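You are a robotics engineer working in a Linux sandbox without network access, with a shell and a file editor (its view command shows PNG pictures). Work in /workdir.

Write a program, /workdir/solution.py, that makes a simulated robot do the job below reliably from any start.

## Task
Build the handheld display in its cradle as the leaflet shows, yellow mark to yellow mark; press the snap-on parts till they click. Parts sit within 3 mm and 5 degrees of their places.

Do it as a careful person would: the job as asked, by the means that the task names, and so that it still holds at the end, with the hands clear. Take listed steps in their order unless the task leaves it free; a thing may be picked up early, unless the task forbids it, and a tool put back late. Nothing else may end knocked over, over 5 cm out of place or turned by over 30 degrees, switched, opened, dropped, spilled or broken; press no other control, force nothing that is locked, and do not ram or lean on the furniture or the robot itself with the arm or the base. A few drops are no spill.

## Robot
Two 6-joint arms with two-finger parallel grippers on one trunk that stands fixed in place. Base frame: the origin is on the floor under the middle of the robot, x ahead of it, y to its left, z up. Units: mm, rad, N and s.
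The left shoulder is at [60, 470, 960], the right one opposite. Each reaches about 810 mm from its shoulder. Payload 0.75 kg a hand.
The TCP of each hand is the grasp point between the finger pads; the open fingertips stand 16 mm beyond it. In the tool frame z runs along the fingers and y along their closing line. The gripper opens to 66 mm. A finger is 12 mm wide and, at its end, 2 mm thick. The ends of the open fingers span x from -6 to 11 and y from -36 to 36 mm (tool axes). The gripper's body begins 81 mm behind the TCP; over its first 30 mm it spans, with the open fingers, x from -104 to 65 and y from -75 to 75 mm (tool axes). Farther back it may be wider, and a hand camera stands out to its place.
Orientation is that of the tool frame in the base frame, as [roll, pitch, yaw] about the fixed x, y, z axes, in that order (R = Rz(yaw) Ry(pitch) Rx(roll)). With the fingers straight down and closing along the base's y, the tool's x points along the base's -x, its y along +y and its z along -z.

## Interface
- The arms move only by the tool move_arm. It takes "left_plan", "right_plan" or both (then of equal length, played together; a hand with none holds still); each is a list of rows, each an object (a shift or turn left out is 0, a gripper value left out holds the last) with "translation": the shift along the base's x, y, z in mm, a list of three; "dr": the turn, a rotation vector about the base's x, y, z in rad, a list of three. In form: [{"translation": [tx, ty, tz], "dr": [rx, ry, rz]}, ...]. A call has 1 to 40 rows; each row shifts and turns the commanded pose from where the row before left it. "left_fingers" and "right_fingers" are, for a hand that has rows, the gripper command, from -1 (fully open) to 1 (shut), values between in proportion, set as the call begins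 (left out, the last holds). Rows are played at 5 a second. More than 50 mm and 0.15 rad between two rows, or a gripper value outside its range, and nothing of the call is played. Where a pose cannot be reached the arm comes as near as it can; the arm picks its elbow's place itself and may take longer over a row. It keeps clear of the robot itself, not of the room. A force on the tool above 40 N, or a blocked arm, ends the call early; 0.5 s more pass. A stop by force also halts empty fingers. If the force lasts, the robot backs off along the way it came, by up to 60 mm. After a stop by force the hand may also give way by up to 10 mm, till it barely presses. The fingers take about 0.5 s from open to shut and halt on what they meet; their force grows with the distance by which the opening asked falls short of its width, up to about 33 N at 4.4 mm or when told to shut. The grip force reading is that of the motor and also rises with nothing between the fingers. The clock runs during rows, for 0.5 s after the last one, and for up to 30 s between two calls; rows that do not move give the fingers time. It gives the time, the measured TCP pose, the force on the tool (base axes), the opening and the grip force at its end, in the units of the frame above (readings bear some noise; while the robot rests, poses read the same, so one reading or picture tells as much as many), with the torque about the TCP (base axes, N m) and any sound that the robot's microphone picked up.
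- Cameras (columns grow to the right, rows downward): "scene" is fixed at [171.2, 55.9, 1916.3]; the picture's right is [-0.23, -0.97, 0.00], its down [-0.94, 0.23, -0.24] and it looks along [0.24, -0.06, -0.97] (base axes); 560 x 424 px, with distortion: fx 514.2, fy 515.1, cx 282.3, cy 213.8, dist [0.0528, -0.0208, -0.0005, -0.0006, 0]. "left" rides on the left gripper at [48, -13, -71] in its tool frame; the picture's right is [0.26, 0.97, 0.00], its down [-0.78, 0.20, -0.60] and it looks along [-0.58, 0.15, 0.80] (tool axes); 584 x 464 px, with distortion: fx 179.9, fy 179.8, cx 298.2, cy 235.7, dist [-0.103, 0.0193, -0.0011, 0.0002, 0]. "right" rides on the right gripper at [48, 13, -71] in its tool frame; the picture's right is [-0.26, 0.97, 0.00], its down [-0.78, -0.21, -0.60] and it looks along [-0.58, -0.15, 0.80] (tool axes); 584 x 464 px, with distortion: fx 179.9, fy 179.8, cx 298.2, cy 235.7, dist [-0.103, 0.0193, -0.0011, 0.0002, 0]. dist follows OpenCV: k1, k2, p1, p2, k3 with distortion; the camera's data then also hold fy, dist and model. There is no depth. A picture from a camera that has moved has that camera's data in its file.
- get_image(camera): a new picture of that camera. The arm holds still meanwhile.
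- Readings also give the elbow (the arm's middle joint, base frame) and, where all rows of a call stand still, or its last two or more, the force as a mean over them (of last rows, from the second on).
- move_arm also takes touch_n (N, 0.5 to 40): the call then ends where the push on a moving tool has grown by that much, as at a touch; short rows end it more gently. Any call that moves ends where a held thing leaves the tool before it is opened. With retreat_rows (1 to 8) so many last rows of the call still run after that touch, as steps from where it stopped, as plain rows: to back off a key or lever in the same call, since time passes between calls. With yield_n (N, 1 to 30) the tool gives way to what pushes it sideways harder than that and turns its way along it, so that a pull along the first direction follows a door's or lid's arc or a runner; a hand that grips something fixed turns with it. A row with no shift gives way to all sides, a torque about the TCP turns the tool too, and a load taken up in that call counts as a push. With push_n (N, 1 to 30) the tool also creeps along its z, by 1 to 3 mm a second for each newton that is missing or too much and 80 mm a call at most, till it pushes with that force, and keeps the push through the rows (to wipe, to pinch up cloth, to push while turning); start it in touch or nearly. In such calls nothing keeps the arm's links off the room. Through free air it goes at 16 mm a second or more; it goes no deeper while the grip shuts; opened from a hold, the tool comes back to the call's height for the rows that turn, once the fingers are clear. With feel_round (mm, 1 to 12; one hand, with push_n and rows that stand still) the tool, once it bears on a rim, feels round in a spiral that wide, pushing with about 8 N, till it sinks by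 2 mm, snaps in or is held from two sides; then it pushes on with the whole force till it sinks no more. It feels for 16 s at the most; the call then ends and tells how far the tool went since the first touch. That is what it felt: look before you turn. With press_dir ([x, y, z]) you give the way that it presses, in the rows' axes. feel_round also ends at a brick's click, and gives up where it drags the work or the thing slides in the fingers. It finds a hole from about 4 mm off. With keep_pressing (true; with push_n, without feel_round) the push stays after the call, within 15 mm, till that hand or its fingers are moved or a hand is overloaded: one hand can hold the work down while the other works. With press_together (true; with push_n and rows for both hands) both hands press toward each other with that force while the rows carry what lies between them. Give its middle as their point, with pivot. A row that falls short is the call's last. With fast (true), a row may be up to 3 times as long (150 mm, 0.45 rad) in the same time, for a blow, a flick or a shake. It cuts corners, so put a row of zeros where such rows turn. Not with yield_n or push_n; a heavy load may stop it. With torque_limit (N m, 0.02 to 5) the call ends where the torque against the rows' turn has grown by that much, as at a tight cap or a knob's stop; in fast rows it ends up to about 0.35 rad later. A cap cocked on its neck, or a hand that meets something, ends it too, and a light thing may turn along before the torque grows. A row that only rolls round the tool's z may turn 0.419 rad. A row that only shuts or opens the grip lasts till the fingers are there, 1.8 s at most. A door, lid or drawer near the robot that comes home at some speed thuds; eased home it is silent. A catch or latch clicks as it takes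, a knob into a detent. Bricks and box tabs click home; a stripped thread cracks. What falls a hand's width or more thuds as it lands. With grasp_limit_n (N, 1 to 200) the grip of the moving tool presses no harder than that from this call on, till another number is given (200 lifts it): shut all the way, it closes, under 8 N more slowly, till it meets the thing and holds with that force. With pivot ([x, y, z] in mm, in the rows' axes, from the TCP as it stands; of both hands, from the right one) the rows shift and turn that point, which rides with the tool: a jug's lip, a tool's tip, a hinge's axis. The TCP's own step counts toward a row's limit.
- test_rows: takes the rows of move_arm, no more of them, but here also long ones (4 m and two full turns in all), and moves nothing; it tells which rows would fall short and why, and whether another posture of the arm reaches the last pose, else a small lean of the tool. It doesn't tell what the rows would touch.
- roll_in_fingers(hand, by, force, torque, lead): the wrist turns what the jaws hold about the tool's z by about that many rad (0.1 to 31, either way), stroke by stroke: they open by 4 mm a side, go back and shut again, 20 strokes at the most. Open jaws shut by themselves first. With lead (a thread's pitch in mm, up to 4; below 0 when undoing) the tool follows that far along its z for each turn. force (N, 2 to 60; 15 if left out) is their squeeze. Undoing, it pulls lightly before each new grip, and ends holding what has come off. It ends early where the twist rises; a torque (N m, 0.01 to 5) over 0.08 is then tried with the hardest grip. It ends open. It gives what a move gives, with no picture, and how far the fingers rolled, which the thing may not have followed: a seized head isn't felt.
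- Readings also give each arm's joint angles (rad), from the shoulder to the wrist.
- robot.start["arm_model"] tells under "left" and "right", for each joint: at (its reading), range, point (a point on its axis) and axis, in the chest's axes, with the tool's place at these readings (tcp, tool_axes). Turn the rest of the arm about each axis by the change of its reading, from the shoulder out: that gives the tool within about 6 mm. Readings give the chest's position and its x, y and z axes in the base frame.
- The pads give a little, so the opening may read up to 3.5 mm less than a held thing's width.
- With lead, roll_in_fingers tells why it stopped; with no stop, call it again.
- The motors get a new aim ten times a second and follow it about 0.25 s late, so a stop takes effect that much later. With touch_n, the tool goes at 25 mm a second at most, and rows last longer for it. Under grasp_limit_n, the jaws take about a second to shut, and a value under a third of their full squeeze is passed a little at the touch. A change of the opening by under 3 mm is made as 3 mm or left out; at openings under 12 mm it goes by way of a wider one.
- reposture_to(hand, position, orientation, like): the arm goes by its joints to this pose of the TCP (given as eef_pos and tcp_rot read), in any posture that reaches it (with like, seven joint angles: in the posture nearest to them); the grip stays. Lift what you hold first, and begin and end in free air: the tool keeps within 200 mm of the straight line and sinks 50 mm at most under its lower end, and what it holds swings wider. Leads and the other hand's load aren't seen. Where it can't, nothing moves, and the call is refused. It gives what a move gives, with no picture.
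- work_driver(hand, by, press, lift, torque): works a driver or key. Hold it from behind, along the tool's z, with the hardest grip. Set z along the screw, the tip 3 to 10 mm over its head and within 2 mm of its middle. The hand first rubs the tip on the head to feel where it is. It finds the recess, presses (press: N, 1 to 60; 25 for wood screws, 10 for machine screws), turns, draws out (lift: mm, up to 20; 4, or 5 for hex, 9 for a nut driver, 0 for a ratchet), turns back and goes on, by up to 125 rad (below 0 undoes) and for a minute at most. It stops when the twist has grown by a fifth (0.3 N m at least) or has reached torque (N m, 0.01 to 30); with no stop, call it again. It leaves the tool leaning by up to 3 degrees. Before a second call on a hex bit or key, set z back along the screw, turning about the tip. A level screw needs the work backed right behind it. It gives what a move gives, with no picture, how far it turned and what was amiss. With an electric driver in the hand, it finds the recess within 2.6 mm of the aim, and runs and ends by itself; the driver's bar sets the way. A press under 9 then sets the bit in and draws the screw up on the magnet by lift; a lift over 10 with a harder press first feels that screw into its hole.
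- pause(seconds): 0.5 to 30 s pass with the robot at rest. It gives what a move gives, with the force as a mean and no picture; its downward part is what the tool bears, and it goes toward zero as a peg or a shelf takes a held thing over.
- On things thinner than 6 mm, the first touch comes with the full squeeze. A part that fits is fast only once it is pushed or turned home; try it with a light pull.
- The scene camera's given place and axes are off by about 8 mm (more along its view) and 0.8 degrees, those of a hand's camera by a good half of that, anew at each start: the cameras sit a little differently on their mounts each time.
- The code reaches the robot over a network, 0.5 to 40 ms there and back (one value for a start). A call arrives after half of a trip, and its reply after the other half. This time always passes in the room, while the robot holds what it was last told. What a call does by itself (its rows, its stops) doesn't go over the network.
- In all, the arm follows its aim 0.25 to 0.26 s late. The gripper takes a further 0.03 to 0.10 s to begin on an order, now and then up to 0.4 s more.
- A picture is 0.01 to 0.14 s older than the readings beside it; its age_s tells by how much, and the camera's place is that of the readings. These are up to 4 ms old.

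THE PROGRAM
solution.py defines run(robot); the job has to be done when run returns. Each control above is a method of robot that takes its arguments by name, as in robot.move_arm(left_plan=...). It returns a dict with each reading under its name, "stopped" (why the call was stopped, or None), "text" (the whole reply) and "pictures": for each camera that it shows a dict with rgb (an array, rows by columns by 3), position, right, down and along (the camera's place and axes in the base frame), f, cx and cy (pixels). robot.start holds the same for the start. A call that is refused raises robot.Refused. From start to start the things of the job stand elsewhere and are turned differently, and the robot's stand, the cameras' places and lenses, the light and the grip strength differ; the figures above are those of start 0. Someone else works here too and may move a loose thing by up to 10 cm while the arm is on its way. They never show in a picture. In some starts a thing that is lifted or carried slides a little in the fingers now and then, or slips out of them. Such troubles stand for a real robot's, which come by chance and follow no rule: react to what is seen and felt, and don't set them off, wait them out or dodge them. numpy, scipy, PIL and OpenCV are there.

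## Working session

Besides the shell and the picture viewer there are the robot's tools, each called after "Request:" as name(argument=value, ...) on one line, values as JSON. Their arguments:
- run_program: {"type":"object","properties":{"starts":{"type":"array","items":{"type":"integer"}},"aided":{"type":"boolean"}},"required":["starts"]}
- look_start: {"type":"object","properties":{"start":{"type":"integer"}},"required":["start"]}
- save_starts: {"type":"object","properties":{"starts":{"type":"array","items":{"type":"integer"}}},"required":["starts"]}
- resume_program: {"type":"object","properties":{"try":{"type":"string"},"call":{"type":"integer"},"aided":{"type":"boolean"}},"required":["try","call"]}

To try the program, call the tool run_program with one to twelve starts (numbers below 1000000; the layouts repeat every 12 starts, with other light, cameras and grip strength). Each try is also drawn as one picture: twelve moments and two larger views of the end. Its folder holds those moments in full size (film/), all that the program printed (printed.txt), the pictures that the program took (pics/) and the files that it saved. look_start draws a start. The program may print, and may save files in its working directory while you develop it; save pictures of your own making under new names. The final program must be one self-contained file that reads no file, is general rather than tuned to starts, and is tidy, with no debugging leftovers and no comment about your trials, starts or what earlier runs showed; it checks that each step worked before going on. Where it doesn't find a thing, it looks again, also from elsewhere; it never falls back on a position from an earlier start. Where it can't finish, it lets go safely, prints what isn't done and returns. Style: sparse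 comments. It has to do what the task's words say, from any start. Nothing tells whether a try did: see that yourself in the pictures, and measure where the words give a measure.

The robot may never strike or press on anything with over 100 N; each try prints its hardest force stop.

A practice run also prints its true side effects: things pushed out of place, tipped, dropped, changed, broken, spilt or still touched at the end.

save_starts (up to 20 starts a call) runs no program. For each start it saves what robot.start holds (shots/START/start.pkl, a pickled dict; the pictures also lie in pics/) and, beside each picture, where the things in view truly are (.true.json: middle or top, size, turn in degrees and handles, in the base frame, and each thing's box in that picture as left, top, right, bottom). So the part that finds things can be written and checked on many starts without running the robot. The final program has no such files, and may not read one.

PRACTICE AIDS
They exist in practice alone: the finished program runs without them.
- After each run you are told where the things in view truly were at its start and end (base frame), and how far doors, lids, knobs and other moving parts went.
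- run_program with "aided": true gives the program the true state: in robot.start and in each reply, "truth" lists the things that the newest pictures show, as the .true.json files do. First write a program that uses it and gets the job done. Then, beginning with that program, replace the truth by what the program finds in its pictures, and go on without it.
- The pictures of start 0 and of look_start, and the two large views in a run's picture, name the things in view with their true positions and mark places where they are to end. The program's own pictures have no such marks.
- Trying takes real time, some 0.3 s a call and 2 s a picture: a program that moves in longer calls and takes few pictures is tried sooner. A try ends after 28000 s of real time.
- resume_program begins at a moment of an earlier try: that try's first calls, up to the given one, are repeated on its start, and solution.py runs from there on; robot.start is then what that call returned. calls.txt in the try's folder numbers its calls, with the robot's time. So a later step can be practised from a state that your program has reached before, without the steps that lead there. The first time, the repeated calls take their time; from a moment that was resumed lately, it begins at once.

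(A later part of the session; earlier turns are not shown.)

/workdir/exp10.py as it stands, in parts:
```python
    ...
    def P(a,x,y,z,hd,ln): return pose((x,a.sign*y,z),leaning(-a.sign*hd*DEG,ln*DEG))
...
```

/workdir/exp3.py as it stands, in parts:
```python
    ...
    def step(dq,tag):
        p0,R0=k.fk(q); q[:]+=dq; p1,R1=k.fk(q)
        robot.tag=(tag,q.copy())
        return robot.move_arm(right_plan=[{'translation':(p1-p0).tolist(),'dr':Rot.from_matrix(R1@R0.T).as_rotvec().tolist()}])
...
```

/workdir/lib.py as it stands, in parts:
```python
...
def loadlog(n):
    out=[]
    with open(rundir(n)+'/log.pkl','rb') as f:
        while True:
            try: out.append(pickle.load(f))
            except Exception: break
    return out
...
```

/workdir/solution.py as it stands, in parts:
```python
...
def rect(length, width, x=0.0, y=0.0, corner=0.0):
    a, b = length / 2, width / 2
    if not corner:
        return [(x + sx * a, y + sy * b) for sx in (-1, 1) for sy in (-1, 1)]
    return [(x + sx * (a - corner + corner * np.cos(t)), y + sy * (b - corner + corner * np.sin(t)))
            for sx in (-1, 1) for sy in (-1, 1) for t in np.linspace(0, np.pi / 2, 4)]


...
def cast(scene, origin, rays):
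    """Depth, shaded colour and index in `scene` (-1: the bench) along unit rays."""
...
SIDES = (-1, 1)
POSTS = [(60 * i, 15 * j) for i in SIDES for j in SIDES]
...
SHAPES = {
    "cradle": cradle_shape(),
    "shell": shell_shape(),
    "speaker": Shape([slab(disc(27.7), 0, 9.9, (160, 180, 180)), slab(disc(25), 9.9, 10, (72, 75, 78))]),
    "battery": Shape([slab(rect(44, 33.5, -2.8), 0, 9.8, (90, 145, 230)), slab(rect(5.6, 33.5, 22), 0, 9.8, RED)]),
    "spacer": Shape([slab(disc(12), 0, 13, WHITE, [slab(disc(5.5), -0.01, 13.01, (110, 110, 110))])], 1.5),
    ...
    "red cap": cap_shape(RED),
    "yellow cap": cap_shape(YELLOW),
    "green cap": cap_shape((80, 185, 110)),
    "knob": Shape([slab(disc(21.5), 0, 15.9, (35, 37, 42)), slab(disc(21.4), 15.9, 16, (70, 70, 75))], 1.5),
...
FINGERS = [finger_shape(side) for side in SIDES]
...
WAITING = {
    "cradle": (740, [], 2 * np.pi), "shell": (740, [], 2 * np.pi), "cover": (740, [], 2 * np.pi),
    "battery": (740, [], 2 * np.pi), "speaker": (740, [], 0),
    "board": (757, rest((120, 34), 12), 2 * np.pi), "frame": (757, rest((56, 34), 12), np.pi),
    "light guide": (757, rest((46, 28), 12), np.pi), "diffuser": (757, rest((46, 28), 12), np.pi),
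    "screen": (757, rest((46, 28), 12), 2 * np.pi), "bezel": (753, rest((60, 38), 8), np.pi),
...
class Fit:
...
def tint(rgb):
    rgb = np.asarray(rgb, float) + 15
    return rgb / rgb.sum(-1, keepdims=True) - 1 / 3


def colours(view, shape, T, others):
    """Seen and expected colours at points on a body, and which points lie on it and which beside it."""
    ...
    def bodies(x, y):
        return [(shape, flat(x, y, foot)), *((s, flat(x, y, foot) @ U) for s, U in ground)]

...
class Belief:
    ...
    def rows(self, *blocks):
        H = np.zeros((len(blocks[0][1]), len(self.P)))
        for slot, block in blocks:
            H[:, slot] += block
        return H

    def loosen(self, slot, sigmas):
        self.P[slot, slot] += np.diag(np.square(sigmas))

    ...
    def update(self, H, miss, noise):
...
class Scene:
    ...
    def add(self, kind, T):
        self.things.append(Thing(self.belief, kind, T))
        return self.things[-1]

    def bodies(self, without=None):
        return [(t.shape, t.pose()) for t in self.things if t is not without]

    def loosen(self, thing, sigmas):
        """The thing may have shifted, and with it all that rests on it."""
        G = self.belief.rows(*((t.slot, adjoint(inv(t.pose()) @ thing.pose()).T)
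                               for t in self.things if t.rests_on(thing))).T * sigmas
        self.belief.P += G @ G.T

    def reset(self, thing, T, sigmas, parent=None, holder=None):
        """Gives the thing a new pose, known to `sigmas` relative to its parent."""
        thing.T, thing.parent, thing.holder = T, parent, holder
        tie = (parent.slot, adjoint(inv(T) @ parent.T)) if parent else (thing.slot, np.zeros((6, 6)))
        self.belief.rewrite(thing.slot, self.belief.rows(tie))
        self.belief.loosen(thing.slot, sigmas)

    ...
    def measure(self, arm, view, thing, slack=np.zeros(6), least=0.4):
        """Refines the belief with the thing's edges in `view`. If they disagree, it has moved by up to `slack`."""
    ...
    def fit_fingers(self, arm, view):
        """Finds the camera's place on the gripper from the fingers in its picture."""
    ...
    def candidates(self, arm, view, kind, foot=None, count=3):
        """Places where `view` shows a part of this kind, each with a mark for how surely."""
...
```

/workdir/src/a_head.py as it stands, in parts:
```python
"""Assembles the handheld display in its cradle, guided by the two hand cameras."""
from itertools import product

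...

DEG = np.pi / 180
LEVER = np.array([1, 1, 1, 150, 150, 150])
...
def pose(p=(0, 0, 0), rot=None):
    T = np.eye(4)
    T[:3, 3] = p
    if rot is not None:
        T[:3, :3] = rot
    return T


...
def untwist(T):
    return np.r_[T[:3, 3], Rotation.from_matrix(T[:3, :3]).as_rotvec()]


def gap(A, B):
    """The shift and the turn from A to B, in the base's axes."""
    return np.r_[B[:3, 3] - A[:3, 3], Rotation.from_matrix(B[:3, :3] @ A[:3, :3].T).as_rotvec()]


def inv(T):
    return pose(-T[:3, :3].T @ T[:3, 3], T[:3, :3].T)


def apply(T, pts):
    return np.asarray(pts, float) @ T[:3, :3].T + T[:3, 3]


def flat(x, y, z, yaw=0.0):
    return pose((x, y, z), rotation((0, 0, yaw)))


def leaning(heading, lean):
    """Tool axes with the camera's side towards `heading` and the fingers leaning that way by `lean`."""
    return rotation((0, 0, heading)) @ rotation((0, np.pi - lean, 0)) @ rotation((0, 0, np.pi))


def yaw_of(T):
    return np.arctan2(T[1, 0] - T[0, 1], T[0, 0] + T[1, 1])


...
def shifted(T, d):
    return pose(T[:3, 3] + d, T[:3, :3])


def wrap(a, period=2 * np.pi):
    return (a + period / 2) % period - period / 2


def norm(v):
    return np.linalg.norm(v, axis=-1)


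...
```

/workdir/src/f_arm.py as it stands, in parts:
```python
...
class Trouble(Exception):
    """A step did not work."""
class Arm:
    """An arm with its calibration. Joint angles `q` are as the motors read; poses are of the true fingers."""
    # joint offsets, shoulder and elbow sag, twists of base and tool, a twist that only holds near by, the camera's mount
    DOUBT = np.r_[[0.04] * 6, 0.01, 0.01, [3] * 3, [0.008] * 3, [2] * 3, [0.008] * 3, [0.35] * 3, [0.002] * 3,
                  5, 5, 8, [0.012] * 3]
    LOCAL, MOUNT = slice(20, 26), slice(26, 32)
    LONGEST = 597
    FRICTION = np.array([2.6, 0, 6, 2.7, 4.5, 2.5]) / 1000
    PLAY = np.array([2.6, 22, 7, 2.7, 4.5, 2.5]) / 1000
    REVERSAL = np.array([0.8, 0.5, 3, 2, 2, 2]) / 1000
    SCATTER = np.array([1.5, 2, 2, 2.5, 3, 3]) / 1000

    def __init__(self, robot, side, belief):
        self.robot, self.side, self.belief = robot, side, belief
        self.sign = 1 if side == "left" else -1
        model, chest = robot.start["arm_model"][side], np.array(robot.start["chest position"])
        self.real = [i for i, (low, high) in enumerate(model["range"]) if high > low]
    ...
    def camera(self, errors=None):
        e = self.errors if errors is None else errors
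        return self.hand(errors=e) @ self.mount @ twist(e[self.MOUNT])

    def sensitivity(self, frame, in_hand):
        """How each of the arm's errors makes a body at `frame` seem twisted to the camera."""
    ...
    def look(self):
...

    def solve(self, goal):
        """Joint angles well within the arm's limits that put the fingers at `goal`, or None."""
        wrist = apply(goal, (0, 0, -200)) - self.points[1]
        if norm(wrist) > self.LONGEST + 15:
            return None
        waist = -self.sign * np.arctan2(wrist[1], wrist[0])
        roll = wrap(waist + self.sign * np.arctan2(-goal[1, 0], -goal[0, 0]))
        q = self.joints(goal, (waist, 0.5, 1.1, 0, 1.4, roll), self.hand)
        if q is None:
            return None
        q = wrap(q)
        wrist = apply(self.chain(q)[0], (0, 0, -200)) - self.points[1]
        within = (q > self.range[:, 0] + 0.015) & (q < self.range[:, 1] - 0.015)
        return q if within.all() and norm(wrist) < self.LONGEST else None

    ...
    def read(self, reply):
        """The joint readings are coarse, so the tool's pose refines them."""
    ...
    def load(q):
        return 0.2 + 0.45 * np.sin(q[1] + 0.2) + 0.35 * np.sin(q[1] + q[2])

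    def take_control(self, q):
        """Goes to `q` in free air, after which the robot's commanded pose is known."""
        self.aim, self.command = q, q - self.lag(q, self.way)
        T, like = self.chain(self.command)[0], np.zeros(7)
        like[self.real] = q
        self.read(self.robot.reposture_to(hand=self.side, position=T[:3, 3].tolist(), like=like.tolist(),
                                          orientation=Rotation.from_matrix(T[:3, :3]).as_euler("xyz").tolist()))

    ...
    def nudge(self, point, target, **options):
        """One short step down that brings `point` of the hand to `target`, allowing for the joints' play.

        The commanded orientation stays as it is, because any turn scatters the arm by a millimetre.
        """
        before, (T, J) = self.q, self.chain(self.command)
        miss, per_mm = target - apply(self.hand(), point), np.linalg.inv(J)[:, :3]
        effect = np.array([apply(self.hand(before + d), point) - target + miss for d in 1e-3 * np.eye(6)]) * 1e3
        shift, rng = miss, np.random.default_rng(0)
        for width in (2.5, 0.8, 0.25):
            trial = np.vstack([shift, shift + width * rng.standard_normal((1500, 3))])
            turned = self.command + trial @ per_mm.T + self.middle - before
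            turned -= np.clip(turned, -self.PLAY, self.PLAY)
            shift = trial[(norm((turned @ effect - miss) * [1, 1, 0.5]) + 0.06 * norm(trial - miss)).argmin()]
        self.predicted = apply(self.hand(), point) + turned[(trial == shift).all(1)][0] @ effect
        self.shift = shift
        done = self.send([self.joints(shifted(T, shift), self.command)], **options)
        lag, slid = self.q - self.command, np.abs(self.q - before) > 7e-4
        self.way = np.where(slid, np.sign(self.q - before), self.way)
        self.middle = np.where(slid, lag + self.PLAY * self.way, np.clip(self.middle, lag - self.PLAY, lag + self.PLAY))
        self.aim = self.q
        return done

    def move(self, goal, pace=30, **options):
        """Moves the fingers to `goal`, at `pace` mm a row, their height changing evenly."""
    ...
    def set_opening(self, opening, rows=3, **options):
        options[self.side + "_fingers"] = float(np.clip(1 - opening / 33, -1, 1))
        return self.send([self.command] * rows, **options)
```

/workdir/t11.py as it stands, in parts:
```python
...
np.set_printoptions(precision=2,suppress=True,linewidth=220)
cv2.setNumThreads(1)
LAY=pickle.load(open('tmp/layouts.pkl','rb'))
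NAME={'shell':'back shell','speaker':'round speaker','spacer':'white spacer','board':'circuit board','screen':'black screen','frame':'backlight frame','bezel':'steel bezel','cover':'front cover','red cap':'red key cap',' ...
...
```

Request:
run_program(starts=[108,109])

```text
start 108: the program ran to its end; ended at 295 s after 268 calls; force stops 0; side effects: none; picture: runs/018_start108/film.png
truly, at the start (base frame, mm): back shell middle [356.0, -126.0, 752.0], turned -111.0 degrees; round speaker middle [441.0, -402.0, 745.0], turned -122.0 degrees; white spacer middle [631.0, -244.0, 752.0], turned -87.0 degrees; white spacer middle [634.0, -296.0, 752.0], turned -87.0 degrees; white spacer middle [636.0, -348.0, 752.0], turned -87.0 degrees; white spacer middle [639.0, -400.0, 752.0], turned -87.0 degrees; circuit board middle [342.0, 342.0, 771.0], turned -100.0 degrees; light guide middle [434.0, 365.0, 758.0], turned -105.0 degrees; diffuser middle [414.0, 275.0, 757.0], turned -102.0 degrees; black screen middle [395.0, 185.0, 758.0], turned -99.0 degrees; battery middle [372.0, -347.0, 745.0], turned -84.0 degrees; backlight frame middle [311.0, 200.0, 763.0], turned -102.0 degrees; steel bezel middle [497.0, 257.0, 756.0], turned -102.0 degrees; front cover middle [475.0, -222.0, 751.0], turned -102.0 degrees; red key cap middle [681.0, -241.0, 752.0], turned -87.0 degrees; yellow key cap middle [684.0, -293.0, 752.0], turned -87.0 degrees
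truly, at the end (base frame, mm): back shell middle [356.0, -126.0, 752.0], turned -111.0 degrees; round speaker middle [441.0, -402.0, 745.0], turned -122.0 degrees; circuit board middle [342.0, 342.0, 771.0], turned -100.0 degrees; light guide middle [434.0, 365.0, 758.0], turned -105.0 degrees; diffuser middle [414.0, 275.0, 757.0], turned -102.0 degrees; black screen middle [395.0, 185.0, 758.0], turned -99.0 degrees; battery middle [372.0, -347.0, 745.0], turned -84.0 degrees; backlight frame middle [311.0, 200.0, 763.0], turned -102.0 degrees; steel bezel middle [497.0, 257.0, 756.0], turned -102.0 degrees; front cover middle [475.0, -222.0, 751.0], turned -102.0 degrees; black wheel cap middle [689.0, -397.0, 754.0], turned -87.0 degrees; panel holder middle [414.0, 275.0, 748.0], turned -102.0 degrees; tare key middle [409.0, -852.0, 791.0], slid to -0.0 (shut 0.0, open 2.0); peg holder middle [660.0, -320.0, 745.0], turned -87.0 degrees; bench scale middle [335.0, -910.0, 778.0], turned 90.0 degrees
truly, parts that move: tare key slides from 0 (shut) to 2 (open) mm: -0 at the start, -0 to -0 on the way, -0 at the end

start 109: the program ran to its end; ended at 296 s after 268 calls; force stops 0; side effects: none; picture: runs/018_start109/film.png
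truly, at the start (base frame, mm): back shell middle [367.0, -188.0, 752.0], turned -75.0 degrees; round speaker middle [514.0, -385.0, 745.0], turned -105.0 degrees; white spacer middle [628.0, -217.0, 752.0], turned -86.0 degrees; white spacer middle [631.0, -269.0, 752.0], turned -86.0 degrees; white spacer middle [634.0, -320.0, 752.0], turned -86.0 degrees; white spacer middle [637.0, -372.0, 752.0], turned -86.0 degrees; circuit board middle [401.0, 339.0, 771.0], turned -74.0 degrees; light guide middle [474.0, 400.0, 758.0], turned -79.0 degrees; diffuser middle [496.0, 311.0, 757.0], turned -76.0 degrees; black screen middle [518.0, 221.0, 758.0], turned -73.0 degrees; battery middle [462.0, -358.0, 745.0], turned -94.0 degrees; backlight frame middle [436.0, 198.0, 763.0], turned -76.0 degrees; steel bezel middle [578.0, 331.0, 756.0], turned -76.0 degrees; front cover middle [525.0, -208.0, 751.0], turned -97.0 degrees; red key cap middle [677.0, -213.0, 752.0], turned -86.0 degrees; yellow key cap middle [681.0, -265.0, 752.0], turned -86.0 degrees
truly, at the end (base frame, mm): back shell middle [367.0, -188.0, 752.0], turned -75.0 degrees; round speaker middle [514.0, -385.0, 745.0], turned -105.0 degrees; white spacer middle [628.0, -217.0, 752.0], turned -86.0 degrees; white spacer middle [631.0, -269.0, 752.0], turned -86.0 degrees; white spacer middle [634.0, -320.0, 752.0], turned -86.0 degrees; white spacer middle [637.0, -372.0, 752.0], turned -86.0 degrees; circuit board middle [401.0, 339.0, 771.0], turned -74.0 degrees; light guide middle [474.0, 400.0, 758.0], turned -79.0 degrees; diffuser middle [496.0, 311.0, 757.0], turned -76.0 degrees; black screen middle [518.0, 221.0, 758.0], turned -73.0 degrees; battery middle [462.0, -358.0, 745.0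], turned -94.0 degrees; backlight frame middle [436.0, 198.0, 763.0], turned -76.0 degrees; steel bezel middle [578.0, 331.0, 756.0], turned -76.0 degrees; front cover middle [525.0, -208.0, 751.0], turned -97.0 degrees; red key cap middle [677.0, -213.0, 752.0], turned -86.0 degrees; yellow key cap middle [681.0, -265.0, 752.0], turned -86.0 degrees
```

```bash
cd /workdir && cat > t13.py <<'E'
import sys,glob,pickle,numpy as np
E=[e for d in sorted(glob.glob(sys.argv[1])) for e in pickle.load(open(d+'/err.pkl','rb'))]
np.set_printoptions(precision=1,suppress=True,linewidth=220)
def rt(v,e):
    r=e[6];t=np.array([-r[1],r[0],0])
    return [v@r,v@t,v[2]]
X=np.array([rt(e[3],e) for e in E]).reshape(-1,10,3);P=np.array([rt(e[4],e) for e in E]).reshape(-1,10,3)
S=np.array([rt(e[5],e) for e in E]).reshape(-1,10,3)
near=np.array([e[1]>=7 for e in E[::10]])
for m in (~near,near):
  print('rms by step\n',np.round(np.sqrt((X[m]**2).mean(0)).T,2).tolist());print('pred',np.round(np.sqrt((P[m]**2).mean(0)).T,2).tolist());print('mean',X[m][:,2:].mean((0,1)).round(2).tolist())
if len(sys.argv)>2:
  for e in E[:40]: print(e[2],np.array(rt(e[3],e)),np.array(rt(e[4],e)),'shift',np.array(rt(e[5],e)),'dq',e[7]*1e3,'dc',e[8]*1e3,'lag',e[9]*1e3)
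E
python3 t13.py 'runs/018*' v
```

```text
rms by step
 [[0.62, 0.6, 0.62, 0.56, 0.7, 0.81, 0.75, 0.93, 0.84, 0.78], [0.61, 0.48, 0.58, 0.51, 0.56, 0.54, 0.42, 0.52, 0.63, 0.39], [0.94, 0.96, 1.31, 0.89, 1.22, 1.2, 1.87, 1.82, 1.47, 2.05]]
pred [[0.06, 0.06, 0.05, 0.06, 0.09, 0.05, 0.13, 0.04, 0.08, 0.08], [0.02, 0.06, 0.14, 0.15, 0.11, 0.2, 0.17, 0.19, 0.16, 0.13], [0.11, 0.05, 0.04, 0.06, 0.03, 0.08, 0.07, 0.06, 0.14, 0.08]]
mean [0.13, -0.05, 0.33]
rms by step
 [[0.38, 0.93, 0.77, 0.71, 0.89, 0.53, 0.57, 0.76, 0.44, 0.42], [0.33, 0.53, 0.45, 0.5, 0.45, 0.53, 0.84, 0.49, 0.45, 0.61], [0.53, 1.12, 0.7, 0.54, 0.53, 0.59, 0.52, 0.53, 0.55, 0.7]]
pred [[0.04, 0.14, 0.23, 0.16, 0.09, 0.04, 0.23, 0.3, 0.04, 0.04], [0.09, 0.08, 0.11, 0.04, 0.09, 0.02, 0.06, 0.11, 0.14, 0.03], [0.03, 0.07, 0.09, 0.05, 0.12, 0.1, 0.04, 0.09, 0.05, 0.02]]
mean [-0.0, 0.01, -0.01]
0 [0.4 0.5 0.9] [0. 0. 0.] shift [-1.   2.6 -2.1] dq [-2.3 -0.3  5.6  0.2 -3.5 -3.5] dc [-4.8 -0.5  8.4  4.  -4.7 -9.5] lag [ 2.8  7.7 -1.8 -4.1  2.6  4.8]
1 [-0.7 -0.1 -0.9] [-0. -0. -0.] shift [-0.3 -3.8 -1.9] dq [ 1.5  0.5  9.9 -0.1 -8.5 -0.4] dc [ 6.7 -0.9  8.3  0.4 -9.5  2.6] lag [-2.4  9.1 -0.2 -4.6  3.6  1.9]
2 [-0.7  0.   0.3] [-0.2 -0.   0. ] shift [ 0.3  0.1 -3.5] dq [-0.   1.6  4.9  2.2 -7.5 -2.7] dc [-0.1  6.2 -0.1  2.1 -5.3 -3.7] lag [-2.4  4.5  4.8 -4.5  1.4  2.9]
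3 [-0.2 -0.4 -0.3] [-0.  -0.1  0. ] shift [2.5 0.3 1.7] dq [  0.2  10.8 -12.4  -0.4   6.7   5.1] dc [  0.    9.6 -24.7  -5.1  13.2   8.9] lag [-2.2  5.7 17.   0.2 -5.1 -0.9]
4 [ 0.1 -0.3 -0.8] [ 0.  -0.4  0. ] shift [ 0.6  0.5 -2.4] dq [-0.   8.3 -5.5 -0.1 -0.3 -0.4] dc [-0.7  6.5 -4.5  0.8 -1.4 -1.8] lag [-1.5  7.6 16.  -0.7 -4.1  0.6]
5 [ 0.2 -0.6  0.4] [ 0.  -0.3 -0. ] shift [ 0.4  0.5 -2.3] dq [ 0.8  5.1 -3.6 -1.3  0.4  0.6] dc [-0.7  5.5 -2.9  1.1 -2.  -2.3] lag [ 0.   7.2 15.3 -3.1 -1.6  3.4]
6 [ 0.5 -0.2  0.4] [-0.  -0.1  0.1] shift [-2.  -0.2 -4.3] dq [ -0.4  -0.2   8.9   4.1 -13.5 -10.4] dc [ -0.   -3.5  21.9   6.3 -16.1 -10.9] lag [-0.3 10.5  2.3 -5.3  1.   3.9]
7 [-0.4  1.2 -0.3] [-0.  0.  0.] shift [-1.   3.5 -4.6] dq [ -3.1   0.6   9.1   6.2  -7.5 -14.4] dc [ -6.4   4.5   7.3   6.   -7.3 -13.6] lag [ 3.   6.6  4.2 -5.2  0.8  3.1]
8 [-0.6  0.3 -0.4] [0. 0. 0.] shift [ 0.9 -4.2 -1.9] dq [ 1.6  4.4  1.   0.7 -3.7  1.4] dc [ 7.6  4.4 -2.2 -1.5 -5.5  6.5] lag [-3.1  6.6  7.3 -3.   2.7 -1.9]
9 [ 0.6 -0.   1.9] [0. 0. 0.] shift [2.5 0.2 1.6] dq [  1.1   6.  -10.1  -2.7   2.5   8.8] dc [  0.1   9.7 -24.9  -5.4  13.3   9.3] lag [-2.1  2.9 22.2 -0.2 -8.1 -2.4]
0 [ 0.1 -0.1  0.5] [ 0. -0.  0.] shift [ 3.1 -3.   1.7] dq [  0.6  12.8 -18.8  -2.7   8.1  10.8] dc [  5.9  11.  -27.4  -7.   11.7  15.4] lag [-1.9  4.6 16.9 -3.7 -6.5 -0.3]
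1 [ 0.2 -0.2 -0.2] [-0.  0.  0.] shift [-0.5  0.2 -4.8] dq [ 0.5  4.5  0.  -0.2 -3.9 -0.4] dc [ -0.4   4.2   8.4   4.1 -10.9  -7.6] lag [-0.9  4.9  8.5 -8.1  0.6  6.9]
2 [ 0.1 -0.7 -0.2] [ 0. -0.  0.] shift [-1.3 -0.3 -2.8] dq [  1.4  -0.2  10.3   2.7 -12.6  -6.7] dc [  0.3  -2.5  14.5   3.9 -10.7  -6.7] lag [ 0.2  7.2  4.3 -9.2 -1.4  6.9]
3 [0.1 0.  0.6] [-0. -0.  0.] shift [-0.3  4.1 -3.9] dq [ -2.1   3.7  -0.1   4.5  -2.  -11.3] dc [ -7.2   6.4   0.9   4.6  -3.1 -11.7] lag [ 5.3  4.5  3.3 -9.3 -0.2  7.4]
4 [0.1 0.8 0.1] [-0. -0.  0.] shift [-0.1 -0.1 -2.5] dq [-1.2  2.4  3.8  2.  -6.2 -3.5] dc [ 0.2  2.9  2.9  1.9 -5.2 -3.2] lag [ 3.9  4.   4.1 -9.2 -1.3  7. ]
5 [-0.2 -0.3 -0.8] [-0.   0.  -0.1] shift [ 1.  -3.7 -1.2] dq [ 1.7  5.9 -0.8  0.9 -2.2  0.8] dc [ 6.7  4.3 -4.4 -2.1 -3.   6.9] lag [-1.2  5.5  7.8 -6.3 -0.5  0.9]
6 [-0.5 -0.2 -0. ] [ 0.  -0.3 -0. ] shift [ 0.3  0.  -2.5] dq [ 0.1  4.   0.1 -0.6 -1.9  1.2] dc [-0.   4.9 -0.9  1.4 -3.5 -2.4] lag [-1.1  4.6  8.7 -8.3  1.2  4.5]
7 [-0.1  0.  -0.4] [ 0.  -0.1 -0. ] shift [ 0.5  0.  -2.5] dq [ 0.2  5.3 -0.6  0.4 -5.3 -1.4] dc [ 0.1  6.3 -3.7  0.9 -2.3 -1.5] lag [-1.   3.7 11.8 -8.8 -1.8  4.6]
8 [-0.  -0.1  0.2] [0. 0. 0.] shift [ 0.2  0.1 -2.5] dq [ 0.1  4.2 -0.1  1.5 -3.5 -2.1] dc [-0.2  4.5 -0.3  1.5 -3.6 -2.7] lag [-0.7  3.3 12.  -8.7 -1.7  5.1]
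9 [ 0.1 -0.2 -0.1] [ 0.1 -0.1 -0. ] shift [ 0.1  0.1 -2.5] dq [ 0.1  4.9 -0.5  2.  -3.5 -2.9] dc [-0.2  4.4 -0.   1.6 -3.8 -2.9] lag [-0.4  3.7 11.5 -8.3 -1.5  5.1]
0 [-0.   0.3  1.2] [ 0.  0. -0.] shift [-0.1 -0.9 -2.5] dq [ 1.4 -0.4  5.3 -0.4 -6.5  0.1] dc [ 1.5  2.5  3.9  1.8 -6.3 -2.3] lag [-2.7  3.5  6.6 -1.8  0.7 -1.8]
1 [0.2 0.  0.6] [-0. -0.  0.] shift [ 0.  -0.3 -2.5] dq [ 1.1  2.2  2.2 -0.2 -5.8 -0.2] dc [ 0.5  3.4  2.1  1.7 -5.  -2.7] lag [-2.2  2.3  6.8 -3.8 -0.   0.7]
2 [0.2 0.1 0. ] [ 0. -0. -0.] shift [-0.1  0.1 -2.5] dq [-0.1  3.7  1.5  2.  -4.8 -3.8] dc [-0.1  3.   3.   2.1 -5.1 -3.7] lag [-2.2  3.   5.3 -3.9  0.2  0.6]
3 [ 0.2  0.1 -0.5] [-0. -0.  0.] shift [-0.2 -0.1 -2.5] dq [ 0.   4.7  1.3  2.  -5.1 -3.2] dc [ 0.1  2.5  3.8  2.2 -5.6 -3.7] lag [-2.3  5.2  2.8 -4.1  0.7  1.2]
4 [ 0.3 -0.   0.2] [-0. -0.  0.] shift [-0.2 -0.1 -2.5] dq [ 0.2  3.7  0.8  1.7 -3.7 -2.2] dc [ 0.1  2.6  3.7  2.3 -5.5 -3.8] lag [-2.2  6.3 -0.1 -4.7  2.6  2.7]
5 [-0.8 -0.4 -1.2] [ 0.  -0.1 -0. ] shift [-0.2 -0.  -2.5] dq [ 0.3  3.   6.8  3.2 -6.1 -5.2] dc [ 0.   2.8  3.5  2.3 -5.4 -3.9] lag [-2.   6.5  3.2 -3.8  1.9  1.4]
6 [-1.3 -0.7 -0.3] [-0.6 -0.4  0. ] shift [ 0.2 -0.2 -2.5] dq [ 0.1  3.8  1.9  1.9 -2.4 -3.8] dc [ 0.4  4.4 -0.   1.5 -4.  -2.4] lag [-2.3  5.9  5.1 -3.5  3.4  0. ]
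7 [ 1.  -0.7  0.8] [ 0.1 -0.7 -0.2] shift [3.4 0.4 1.4] dq [  0.3  15.  -24.   -3.7   9.9   9.2] dc [  0.   13.1 -30.7  -6.5  15.3  11. ] lag [-1.9  7.7 11.8 -0.6 -1.9 -1.8]
8 [ 0.5  0.1 -0.7] [ 0.3 -0.  -0.3] shift [-0.4  3.4 -2.9] dq [-1.4  5.9 -1.6 -0.1  0.1 -4.8] dc [-6.   4.6  1.2  3.8 -2.2 -9.7] lag [ 2.7  9.1  9.  -4.6  0.4  3.1]
9 [1.1 0.7 2.3] [-0.1  0.   0.1] shift [-0.1  0.1 -2.9] dq [-1.   0.9 -0.1  2.3 -3.  -6.9] dc [-0.1  4.   2.2  2.3 -5.3 -4. ] lag [ 1.9  5.9  6.7 -4.7  2.7  0.2]
0 [-0.1 -0.1  0.3] [-0.  0. -0.] shift [ 0.2 -0.1 -2.5] dq [ 0.3  2.5  2.9  2.  -6.  -3. ] dc [ 0.2  4.5  0.   1.4 -4.  -2.4] lag [-2.1  3.6  3.5 -6.8  0.7  1.5]
1 [-0.2 -0.1 -0.3] [ 0. -0. -0.] shift [ 0.2 -0.  -2.5] dq [ 0.   3.7  2.4  2.  -5.1 -3.8] dc [ 0.1  4.2  0.6  1.5 -4.2 -2.7] lag [-2.1  3.2  5.3 -6.2 -0.2  0.3]
2 [-0.3 -0.1 -0.1] [-0.  -0.1  0. ] shift [ 0.2  0.  -2.5] dq [ 0.1  3.5  1.9  0.9 -4.8 -1.5] dc [ 0.   4.4 -0.   1.4 -3.8 -2.5] lag [-2.   2.3  7.2 -6.8 -1.1  1.3]
3 [-1.1 -0.4 -2.5] [-0.1 -0.   0. ] shift [ 0.2 -0.1 -2.5] dq [ 0.5  8.   0.1  0.2 -1.8 -2. ] dc [ 0.1  4.4 -0.   1.4 -3.9 -2.4] lag [-1.6  5.9  7.4 -7.9  1.   1.7]
4 [0.8 0.3 1.6] [ 0. -0.  0.] shift [2.9 3.8 1.7] dq [ -1.8  12.9 -22.1   0.1  11.2   0.1] dc [ -6.   14.5 -34.5  -4.6  20.3   5.4] lag [ 2.6  4.2 19.8 -3.2 -8.1 -3.6]
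5 [0.8 0.4 1.5] [ 0.1  0.2 -0.1] shift [ 0.1 -0.2 -2.6] dq [-0.1  2.4 -1.5  0.1  0.1 -0.2] dc [ 0.3  4.1  1.   1.5 -4.7 -2.6] lag [ 2.2  2.5 17.3 -4.6 -3.4 -1.2]
6 [ 0.6  0.4 -0.7] [ 0.1  0.3 -0.2] shift [ 0.2 -0.1 -2.5] dq [-0.1  6.9 -3.3 -0.2  0.3  0.1] dc [ 0.3  4.2  0.4  1.4 -4.2 -2.4] lag [ 1.8  5.2 13.5 -6.1  1.1  1.3]
7 [-0.7 -0.2 -0.6] [ 0.   0.  -0.1] shift [-1.9 -3.5  2.1] dq [  1.6  -1.3  12.5  -0.  -10.    0.1] dc [  5.7 -14.9  22.    0.6  -8.9   1.7] lag [-2.4 18.8  4.  -6.8 -0.1 -0.2]
8 [ 0.3 -0.7  0.8] [-0.  0.  0.] shift [-0.5 -0.1 -8. ] dq [  1.    0.2   7.8   5.6 -15.1  -9.3] dc [  0.1   9.1   9.8   6.3 -16.5 -11.1] lag [-1.4  9.8  2.  -7.5  1.3  1.6]
9 [ 0.   0.7 -1.1] [-0. -0.  0.] shift [-1.2  3.9 -6.3] dq [ -3.1   2.9   8.    7.8 -10.3 -17.4] dc [ -7.1   6.2   9.6   7.6 -10.5 -16.9] lag [ 2.7  6.5  0.4 -7.3  1.5  1. ]
```

```bash
cd /workdir && python3 - <<'E'
s=open('src/f_arm.py').read()
s=s.replace('''            shift = trial[(norm((turned @ effect - miss) * [1, 1, 0.5]) + 0.06 * norm(trial - miss)).argmin()]
        self.predicted = apply(self.hand(), point) + turned[(trial == shift).all(1)][0] @ effect
        self.shift = shift
''','''            risk = 0.14 * (trial - miss * [0, 0, 1])
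            shift = trial[norm(np.c_[(turned @ effect - miss) * [1, 1, 0.5], risk]).argmin()]
''')
s=s.replace("PLAY = np.array([2.6, 22, 7, 2.7, 4.5, 2.5])","PLAY = np.array([2.2, 22, 6.5, 2.3, 4, 2.3])")
open('src/f_arm.py','w').write(s)
E
cat > src/h_job.py <<'E'
# ---------------------------------------------------------------- the job

# base, seat: the part it is put on, and where.  grip: how far behind the part's middle and how high the fingers end.
# mouth, leave: heights over the seat where it may first touch, and where it is let go.  spread: the opening then.
Step = namedtuple("Step", "kind base seat width grip squeeze mouth leave spread")
STEPS = [
    Step("shell", "cradle", (0, 0, 8.4), 57.7, (0, 5), 25, 10.5, 0, 66),
    Step("speaker", "shell", (30.2, 0, 3.1), 27.7, (1, 5), 14, 3.5, 0, 35),
    Step("battery", "shell", (-20, 0, 3.1), 33.5, (2, 4), 16, 2.5, 0, 40),
    *(Step("spacer", "shell", (*post, 3.1), 12, (1, 7.5), 12, 21, 6.5, 20) for post in POSTS),
    Step("board", "shell", (0, 0, 16.1), 46, (0, -2), 20, 8, 1, 52),
    Step("frame", "board", (-20, 0, 1.6), 46, (22, 6.5), 16, 4.6, 0, 54),
    Step("light guide", "frame", (0, 0, 5.5), 40, (0, -0.7), 7, 6.3, 0.3, 46),
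    Step("diffuser", "frame", (0, 0, 8.5), 40, (0, -2), 4, 3.3, 0.3, 46),
    Step("screen", "frame", (0, 0, 9.5), 40, (0, -1.5), 6, 2.3, 0.3, 46),
    Step("bezel", "frame", (0, 0, 7.8), 50.4, (1, 0.5), 12, 4, 0, 58),
    Step("cover", "shell", (0, 0, 12.8), 58, (0, 8), 25, 18, 0, 66),
    Step("red cap", "board", (27, 16, 19.5), 12.8, (1, 5), 14, 5, 0, 19),
    Step("yellow cap", "board", (27, 0, 19.5), 12.8, (1, 5), 14, 5, 0, 19),
    Step("green cap", "board", (27, -16, 19.5), 12.8, (1, 5), 14, 5, 0, 19),
    Step("knob", "board", (54, 0, 19.5), 21.5, (1, 7), 16, 9, 0, 28)]

TIP = np.array([-2.3, 0, 16.5])
BODY = [(-104, y, z) for y in range(-75, 76, 10) for z in (-81, -111)]
CARRY = 834
# places of a hand: x, y on its own side, z, heading inwards and lean in degrees
PARK = (380, 520, 930, 90, 0)
SURVEY = [(480, 480, 885, 90, 0), (480, 360, 885, 90, 0), (480, 240, 885, 90, 0), (480, 110, 885, 90, 8)]
ROUND_CRADLE = [(490, 40, 850, 90, 20), (470, 60, 840, 135, 20), (450, 30, 840, 60, 30), (430, 40, 850, 20, 25),
                (500, 0, 835, 90, 28)]


def station(arm, place):
    x, y, z, heading, lean = place
    return pose((x, arm.sign * y, z), leaning(-arm.sign * heading * DEG, lean * DEG))


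def raised(T, height):
    return shifted(T, (0, 0, height))


def grip_pose(step, heading, lean):
    """The hand's pose in the frame of the part that it grips."""
    back, height = step.grip
    return flat(0, 0, height, heading) @ pose((-back, 0, 0), leaning(0, lean)) @ pose(-TIP)


class Job(Scene):
    def __init__(self, robot):
        super().__init__(robot)
        self.built, self.seen = {}, []

    # ---- finding things

    def calibrate(self, arm):
        """Learns the arm's errors from the cradle as seen from several sides."""
        for count, place in enumerate(ROUND_CRADLE):
            arm.move(station(arm, place))
            view = arm.look()
            if count == 0:
                self.fit_fingers(arm, view)
                view.T = arm.camera()
                mark, T, _ = max(self.candidates(arm, view, "cradle"), key=lambda found: found[0])
                if "cradle" not in self.built:
                    self.built["cradle"] = self.add("cradle", T)
                    self.loosen(self.built["cradle"], np.array([30, 30, 0, 0, 0, 0.1]))
                cradle, level = self.built["cradle"], [0, 1, 5]
                H = self.belief.rows((cradle.slot, np.eye(6)), (arm.slot, arm.sensitivity(cradle.T, False)))
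                self.belief.update(H[level], untwist(inv(cradle.T) @ T)[level], np.diag([5, 5, 0.05]) ** 2)
            self.measure(arm, view, cradle)
            if count < 2:
                self.belief.loosen(arm.slot, np.r_[0.15 * arm.DOUBT[:20], np.zeros(12)])

    def survey(self, arm):
        found = []
        for place in SURVEY[::-1]:
            arm.move(station(arm, place))
            view = arm.look()
            self.fit_fingers(arm, view)
            self.measure(arm, view, self.built["cradle"])
            view.T = arm.camera()
            for kind in {step.kind for step in STEPS}:
                found += [(*one, kind) for one in self.candidates(arm, view, kind, count=6 if kind == "spacer" else 3)]
        return found

    def assign(self, found):
        """Takes the surest sightings first; no two things share a place."""
        wanted = [step.kind for step in STEPS]
        for mark, T, view, kind in sorted(found, key=lambda one: -one[0]):
            inner = min(SHAPES[kind].high[:2])
            free = all(norm(np.maximum(np.abs(apply(inv(t.T), T[:3, 3])[:2]) - t.shape.high[:2], 0)) > 0.7 * inner
                       for t in self.things)
            if mark > 0.15 and kind in wanted and free and abs(T[1, 3]) < 560:
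                wanted.remove(kind)
                thing = self.add(kind, T)
                self.loosen(thing, np.array([3, 3, 0, 0, 0, 0.02 * bool(thing.period)]))
                seen, _, on, _ = colours(view, thing.shape, T, view.fingers)
                thing.blueness, thing.mark = np.median(tint(seen[on]) @ (-1, 0, 1)), mark
        sheets = sorted((t for t in self.things if t.kind in ("diffuser", "light guide")), key=lambda t: t.blueness)
        if len(sheets) == 2:
            for thing, kind in zip(sheets, ("diffuser", "light guide")):
                thing.kind, thing.shape = kind, SHAPES[kind]

    # ---- planning

    def headroom(self, hand, opening, without):
        """The least height of the fingers and the gripper's body over what lies under or close beside them."""
        pts = np.vstack([BODY, *(f.pts[f.pts[:, 2] > -25] + (0, side * opening / 2, 0) for side, f in zip(SIDES, FINGERS))])
        pts = (apply(hand, pts)[:, None] + np.array([(*p, 0) for p in rect(3, 3)])).reshape(-1, 3)
        eye = hand[:3, 3] + (0, 0, 20000)
        return (cast(self.bodies(without), eye, (pts - eye) / norm(pts - eye)[:, None])[0] - norm(pts - eye)).min()

    def best_heading(self, arm, step, thing, T, lean, opening):
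        """The cost and heading of the best way to hold the part at `T`, for each heading that works."""
        aside = np.arctan2(*(T[:2, 3] - arm.points[1, :2])[::-1])
        ways = {}
        for heading in (0, 180) if thing.period else range(0, 360, 15):
            inwards = -arm.sign * wrap(yaw_of(T) + heading * DEG - aside) / DEG
            hand = T @ grip_pose(step, heading * DEG, lean * DEG)
            if -75 < inwards < 110 and all(arm.solve(raised(hand, up), 5) is not None for up in (0, 60)):
                ways[heading] = (abs(inwards - 30) / 40 + 0.7 * (inwards < 8)
                                 + 2 * max(0, 3 - max(self.headroom(hand, opening, thing), -3)))
        return ways

    def plan(self, step, thing, seat):
        """The arm, the lean, and the headings in the part's frame for taking it and for setting it down."""
        options = []
        for arm, lean in product(self.arms, range(15, 43, 3)):
            if options and min(o[0] for o in options) < lean / 10 or arm.sign * thing.T[1, 3] < -100:
                continue
            takes = self.best_heading(arm, step, thing, thing.T, lean, min(step.width + 14, 66))
            puts = self.best_heading(arm, step, thing, raised(seat, step.leave), lean, step.spread) if takes else {}
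            options += [(takes[a] + puts[b] + lean / 10, arm, lean * DEG, a * DEG, b * DEG)
                        for a, b in product(takes, puts) if a == b or thing.period <= np.pi]
        if not options:
            raise Trouble("no grip is within reach")
        return min(options, key=lambda option: option[0])[1:]

    # ---- handling

    def travel(self, arm, goal):
        """Up, across, and down on to `goal`."""
        start = arm.hand()
        far = norm(gap(start, goal)[:2]) > 25
        level = max(CARRY if far else 0, goal[2, 3] + 10)
        if start[2, 3] < level - 4:
            arm.move(raised(start, level - start[2, 3]), pace=15)
        if far:
            arm.move(raised(goal, level - goal[2, 3]))
        arm.move(goal, pace=8)

    def inspect(self, arm, *things, slack=1):
        """Takes a picture and measures these things in it. Returns whether each was found."""
        view, found = arm.look(), []
        for thing in things:
            found.append(self.measure(arm, view, thing, slack * self.slack(thing)))
        return found

    @staticmethod
    def slack(thing):
        turn = 0.02 * bool(thing.period)
        if thing.holder:
            return np.array([1, 0.5, 1, 0.02, 0.02, turn])
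        return np.array([1, 1, 0, 0, 0, turn]) * (0 if thing.kind == "cradle" else 0.5 if thing.parent else 3)

    def lower(self, arm, point, target, step=2.5):
        """Comes down in short steps till `point` of the hand is at `target`. False if something is in the way."""
        free = arm.force[2]
        for _ in range(int((apply(arm.hand(), point)[2] - target[2]) / step) + 4):
            height = apply(arm.hand(), point)[2] - target[2]
            if height < 0.5:
                return True
            arm.nudge(point, target + (0, 0, height - height / np.ceil(height / (step + 0.4))))
            say("   nudge", apply(arm.hand(), point) - target, "F", arm.force, "lag", (arm.q - arm.command) * 1e3)
            if arm.force[2] - free > 4:
                return False
        return False

    def take(self, arm, step, thing, heading, lean):
        grip = grip_pose(step, heading, lean)
        clear = max(thing.shape.face - step.grip[1], 0)
        opening = min(step.width + 14, 66)
        self.travel(arm, raised(thing.T @ grip, clear + 35))
        arm.set_opening(opening)
        if not self.inspect(arm, thing)[0]:
            raise Trouble("the %s is not where it was" % thing.kind)
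        arm.move(raised(thing.T @ grip, clear + 10), pace=8)
        if not self.inspect(arm, thing)[0]:
            raise Trouble("the %s is not where it was" % thing.kind)
        self.lower(arm, TIP, apply(thing.T @ grip, TIP), 3.5)
        arm.set_opening(0, rows=10, grasp_limit_n=step.squeeze)
        say("  gripped", arm.opening, arm.reply[arm.side + "_grip_force"], arm.force)
        if not -4 < arm.opening - step.width < 2:
            raise Trouble("the grip on the %s missed" % thing.kind)
        T = thing.T
        closing = arm.hand()[:3, 1]
        if thing.period:
            T = T @ flat(0, 0, 0, wrap(np.arctan2(-closing[0], closing[1]) - yaw_of(T), np.pi))
        else:
            T = flat(*T[:3, 3], np.arctan2(-closing[0], closing[1]))
        T = inv(arm.hand()) @ T
        T[1, 3] = 0
        thing.ground = []
        self.reset(thing, T, np.array([0.7, 0.4, 0.5, 0.015, 0.03, 0.015 if thing.period else 1e-4]), holder=arm)
        arm.move(raised(arm.hand(), CARRY - arm.hand()[2, 3]), pace=12)
        if not self.inspect(arm, thing)[0]:
            raise Trouble("the %s is not seen in the hand" % thing.kind)

    def seat(self, step, thing=None, heading=0.0):
        """The pose that the part is to have."""
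        T = self.built[step.base].T @ pose(step.seat)
        return T

    def put(self, arm, step, thing, turn):
        base = self.built[step.base]
        marks = [self.built[kind] for kind in ("cradle", "shell", "board", "frame") if kind in self.built]

        def goal(height):
            return raised(self.seat(step) @ flat(0, 0, 0, turn) @ inv(thing.T), height)

        self.travel(arm, goal(step.mouth + 30))
        self.inspect(arm, thing, *marks)
        arm.move(goal(step.mouth + 10), pace=8)
        self.inspect(arm, thing, *marks)
        say("  hover", untwist(inv(self.seat(step) @ flat(0, 0, 0, turn)) @ thing.pose()) * [1, 1, 1, 1e3, 1e3, 1e3])
        self.lower(arm, thing.T[:3, 3], self.seat(step)[:3, 3] + (0, 0, step.leave))
        self.inspect(arm, thing, *marks)
        say("  down", untwist(inv(self.seat(step) @ flat(0, 0, 0, turn)) @ thing.pose()) * [1, 1, 1, 1e3, 1e3, 1e3])
        arm.set_opening(step.spread, rows=5)
        self.reset(thing, self.seat(step) @ flat(0, 0, 0, turn), np.array([0.5, 0.5, 0.3, 0.005, 0.005, 0.01 if thing.period else 1e-4]), parent=base)
        arm.move(raised(arm.hand(), step.mouth + 22), pace=8)
        self.inspect(arm, *marks, thing)
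        say("  left", untwist(inv(self.seat(step) @ flat(0, 0, 0, turn)) @ thing.pose()) * [1, 1, 1, 1e3, 1e3, 1e3])
        self.built[step.kind] = thing

    def fit(self, step):
        thing = next(t for t in self.things if t.kind == step.kind and not t.parent)
        arm, lean, taking, putting = self.plan(step, thing, self.seat(step))
        say(step.kind, arm.side, np.array([lean, taking, putting]) / DEG)
        for other in self.arms:
            if other is not arm and abs(other.hand()[1, 3]) < 500:
                self.travel(other, station(other, PARK))
        self.take(arm, step, thing, taking, lean)
        self.put(arm, step, thing, putting - taking if thing.period else putting)

    def prepare(self):
        found = []
        for arm in self.arms:
            arm.take_control(arm.solve(station(arm, PARK)))
        for arm in self.arms:
            self.fit_fingers(arm, arm.look())
            self.calibrate(arm)
            found += self.survey(arm)
            arm.move(station(arm, PARK))
        self.assign(found)
E
python3 - <<'E'
s=open('/workdir/src/a_head.py').read()
s=s.replace("from itertools import product","from collections import namedtuple\nfrom itertools import product")
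s=s.replace("DEG = np.pi / 180","cv2.setNumThreads(1)\nDEG = np.pi / 180")
open('/workdir/src/a_head.py','w').write(s)
s=open('/workdir/src/f_arm.py').read()
s=s.replace("def solve(self, goal):","def solve(self, goal, spare=0):").replace("norm(wrist) < self.LONGEST else None","norm(wrist) < self.LONGEST - spare else None")
open('/workdir/src/f_arm.py','w').write(s)
E
cat > devjob.py <<'E'
import pickle as _pk, os as _os, time as _tm
np.set_printoptions(precision=1,suppress=True,linewidth=200)
class Log:
    def __init__(s,robot,n=0):
        s.r=robot; s.start=robot.start; s.Refused=robot.Refused; s.f=open('log.pkl','wb'); s.n=n; s.tag=''
        s.put('start',{},robot.start)
    def put(s,name,k,r):
        s.last=r
        _pk.dump((s.n,name,s.tag,k,r),s.f); s.f.flush(); s.n+=1
    def __getattr__(s,name):
        def call(**k):
            r=getattr(s.r,name)(**k); s.put(name,k,r)
            t=r.get('text','')
            for key in ('sound','Sound','hear'):
                if key in t: say('   TEXT',[l for l in t.split('\n') if key in l][:2]);break
            return r
        return call
LOG=None;_F=None;_V=None
def say(*a):
    global _F
    if _F is None: _F=open('say.txt','w')
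    print(LOG.n-1 if LOG else '',*a,file=_F,flush=True)
def _ids():
    d={id(v):('g',k) for k,v in globals().items() if isinstance(v,type) and v.__module__==Job.__module__}
    d.update({id(v):('s',k) for k,v in SHAPES.items()});d[id(LOG)]=('r',0)
    d.update({id(v[1]):('w',k) for k,v in WAITING.items() if v[1]})
    return d
def save(job,name):
    ids=_ids()
    class P(_pk.Pickler):
        def persistent_id(s,o): return ('n',0) if isinstance(o,(Fit,View)) else ids.get(id(o))
    with open('cp_%s.pkl'%name,'wb') as f:
        _pk.dump(LOG.n-1,f);P(f).dump(job)
    say('CHECKPOINT',name)
def restore(path):
    class U(_pk.Unpickler):
        def persistent_load(s,p): return {'g':lambda k:globals()[k],'s':SHAPES.get,'r':lambda k:LOG,'w':lambda k:WAITING[k][1],'n':lambda k:None}[p[0]](p[1])
    with open(path,'rb') as f:
        n=_pk.load(f);job=U(f).load()
    if LOG: LOG.n=n+1
    return job
_measure=Scene.measure
def _m(self,arm,view,thing,*a,**k):
    global _V
    thing.surprise=0;T0=thing.pose();t=_tm.time()
    ok=_measure(self,arm,view,thing,*a,**k);f=thing.fit
    say('     see',thing.kind,'OK' if ok else 'NO','%.2f n%d s%.0f'%(f.score,f.count,thing.surprise),untwist(inv(T0)@f.frame)*[1,1,1,1e3,1e3,1e3])
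    if _V is None: _V=open('fits.pkl','wb')
    if f.count>=5: _pk.dump((LOG.n-1,arm.side,thing.kind,ok,f.edges.uv+f.edges.normal*0,f.agree,view.T,f.frame,arm.hand(),arm.opening),_V);_V.flush()
    return ok
Scene.measure=_m
def run(robot):
    global LOG
    LOG=robot=Log(robot)
    if 'arm_model' in robot.start and not RESUME:
        job=Job(robot);job.prepare();first=0
        for t in job.things: say(t.kind,t.T[:3,3],round(yaw_of(t.T)/DEG),round(getattr(t,'mark',0),2),round(getattr(t,'blueness',0),3))
    else:
        job=restore(RESUME);first=int(RESUME.split('_')[-1][:-4])
    main(job,first)
def main(job,first):
    for k in range(first,LAST):
        save(job,k);job.fit(STEPS[k])
    save(job,LAST)
E
cat > mk.sh <<'E'
#!/bin/bash
# mk.sh LAST [checkpoint] [extra.py]
cd /workdir
{ for f in src/*.py; do cat $f; echo; echo; done; cat devjob.py; echo "LAST=$1; RESUME='${2:+/workdir/runs/$2}'"; [ -n "$3" ] && cat $3; } > solution.py
python3 -B -c "import solution"
E
chmod +x mk.sh; ./mk.sh 3; python3 - <<'E'
from lib import *
L=loadlog(18)
print(L[5][4]['text']); print({k:v for k,v in L[5][4].items() if k not in('text',)})
E
head -5 runs/018_start108/calls.txt
```

```text
clock: 13.1
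left_eef_pos: [491.3, 1.0, 852.9]
left_tcp_rot: [-3.136, -0.538, -1.574]
left_contact_force: [-11.5, 9.7, 0.7]
left_ft_torque: [0.07, -0.04, 0.0]
left_gripper_width: 66.0
left_grip_force: 0.0
left_joint angles: [0.705, 0.915, 0.0, 0.895, 0.476, 1.014, 2.082]
left_elbow: [269.0, 292.0, 1096.0]
right_eef_pos: [381.2, -519.5, 928.3]
right_tcp_rot: [-3.135, -0.004, 1.576]
right_contact_force: [4.5, -0.2, -1.0]
right_ft_torque: [-0.05, -0.06, 0.05]
right_gripper_width: 66.0
right_grip_force: 0.1
right_joint angles: [-0.155, -0.009, 0.0, 2.035, 0.003, 1.121, 1.408]
right_elbow: [116.1, -478.9, 1260.3]
left joints allow a turn about the tool's z of: [5.061, -0.873]
chest position: [-0.0, 0.0, 960.0]
chest axes: [[1.0, 0.0, 0.0], [0.0, 1.0, 0.0], [0.0, 0.0, 1.0]]
{'stopped': None, 'clock': 13.1, 'left_eef_pos': [491.3, 1.0, 852.9], 'left_tcp_rot': [-3.136, -0.538, -1.574], 'left_contact_force': [-11.5, 9.7, 0.7], 'left_ft_torque': [0.07, -0.04, 0.0], 'left_gripper_width': 66.0, 'left_grip_force': 0.0, 'left_joint angles': [0.705, 0.915, 0.0, 0.895, 0.476, 1.014, 2.082], 'left_elbow': [269.0, 292.0, 1096.0], 'right_eef_pos': [381.2, -519.5, 928.3], 'right_tcp_rot': [-3.135, -0.004, 1.576], 'right_contact_force': [4.5, -0.2, -1.0], 'right_ft_torque': [-0.05, -0.06, 0.05], 'right_gripper_width': 66.0, 'right_grip_force': 0.1, 'right_joint angles': [-0.155, -0.009, 0.0, 2.035, 0.003, 1.121, 1.408], 'right_elbow': [116.1, -478.9, 1260.3], "left joints allow a turn about the tool's z of": [5.061, -0.873], 'chest position': [-0.0, 0.0, 960.0], 'chest axes': [[1.0, 0.0, 0.0], [0.0, 1.0, 0.0], [0.0, 0.0, 1.0]], 'pictures': {}}
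1 2.1 s reposture_to
2 3.5 s reposture_to
3 8.5 s move_arm
4 10.8 s move_arm
5 13.1 s move_arm
```

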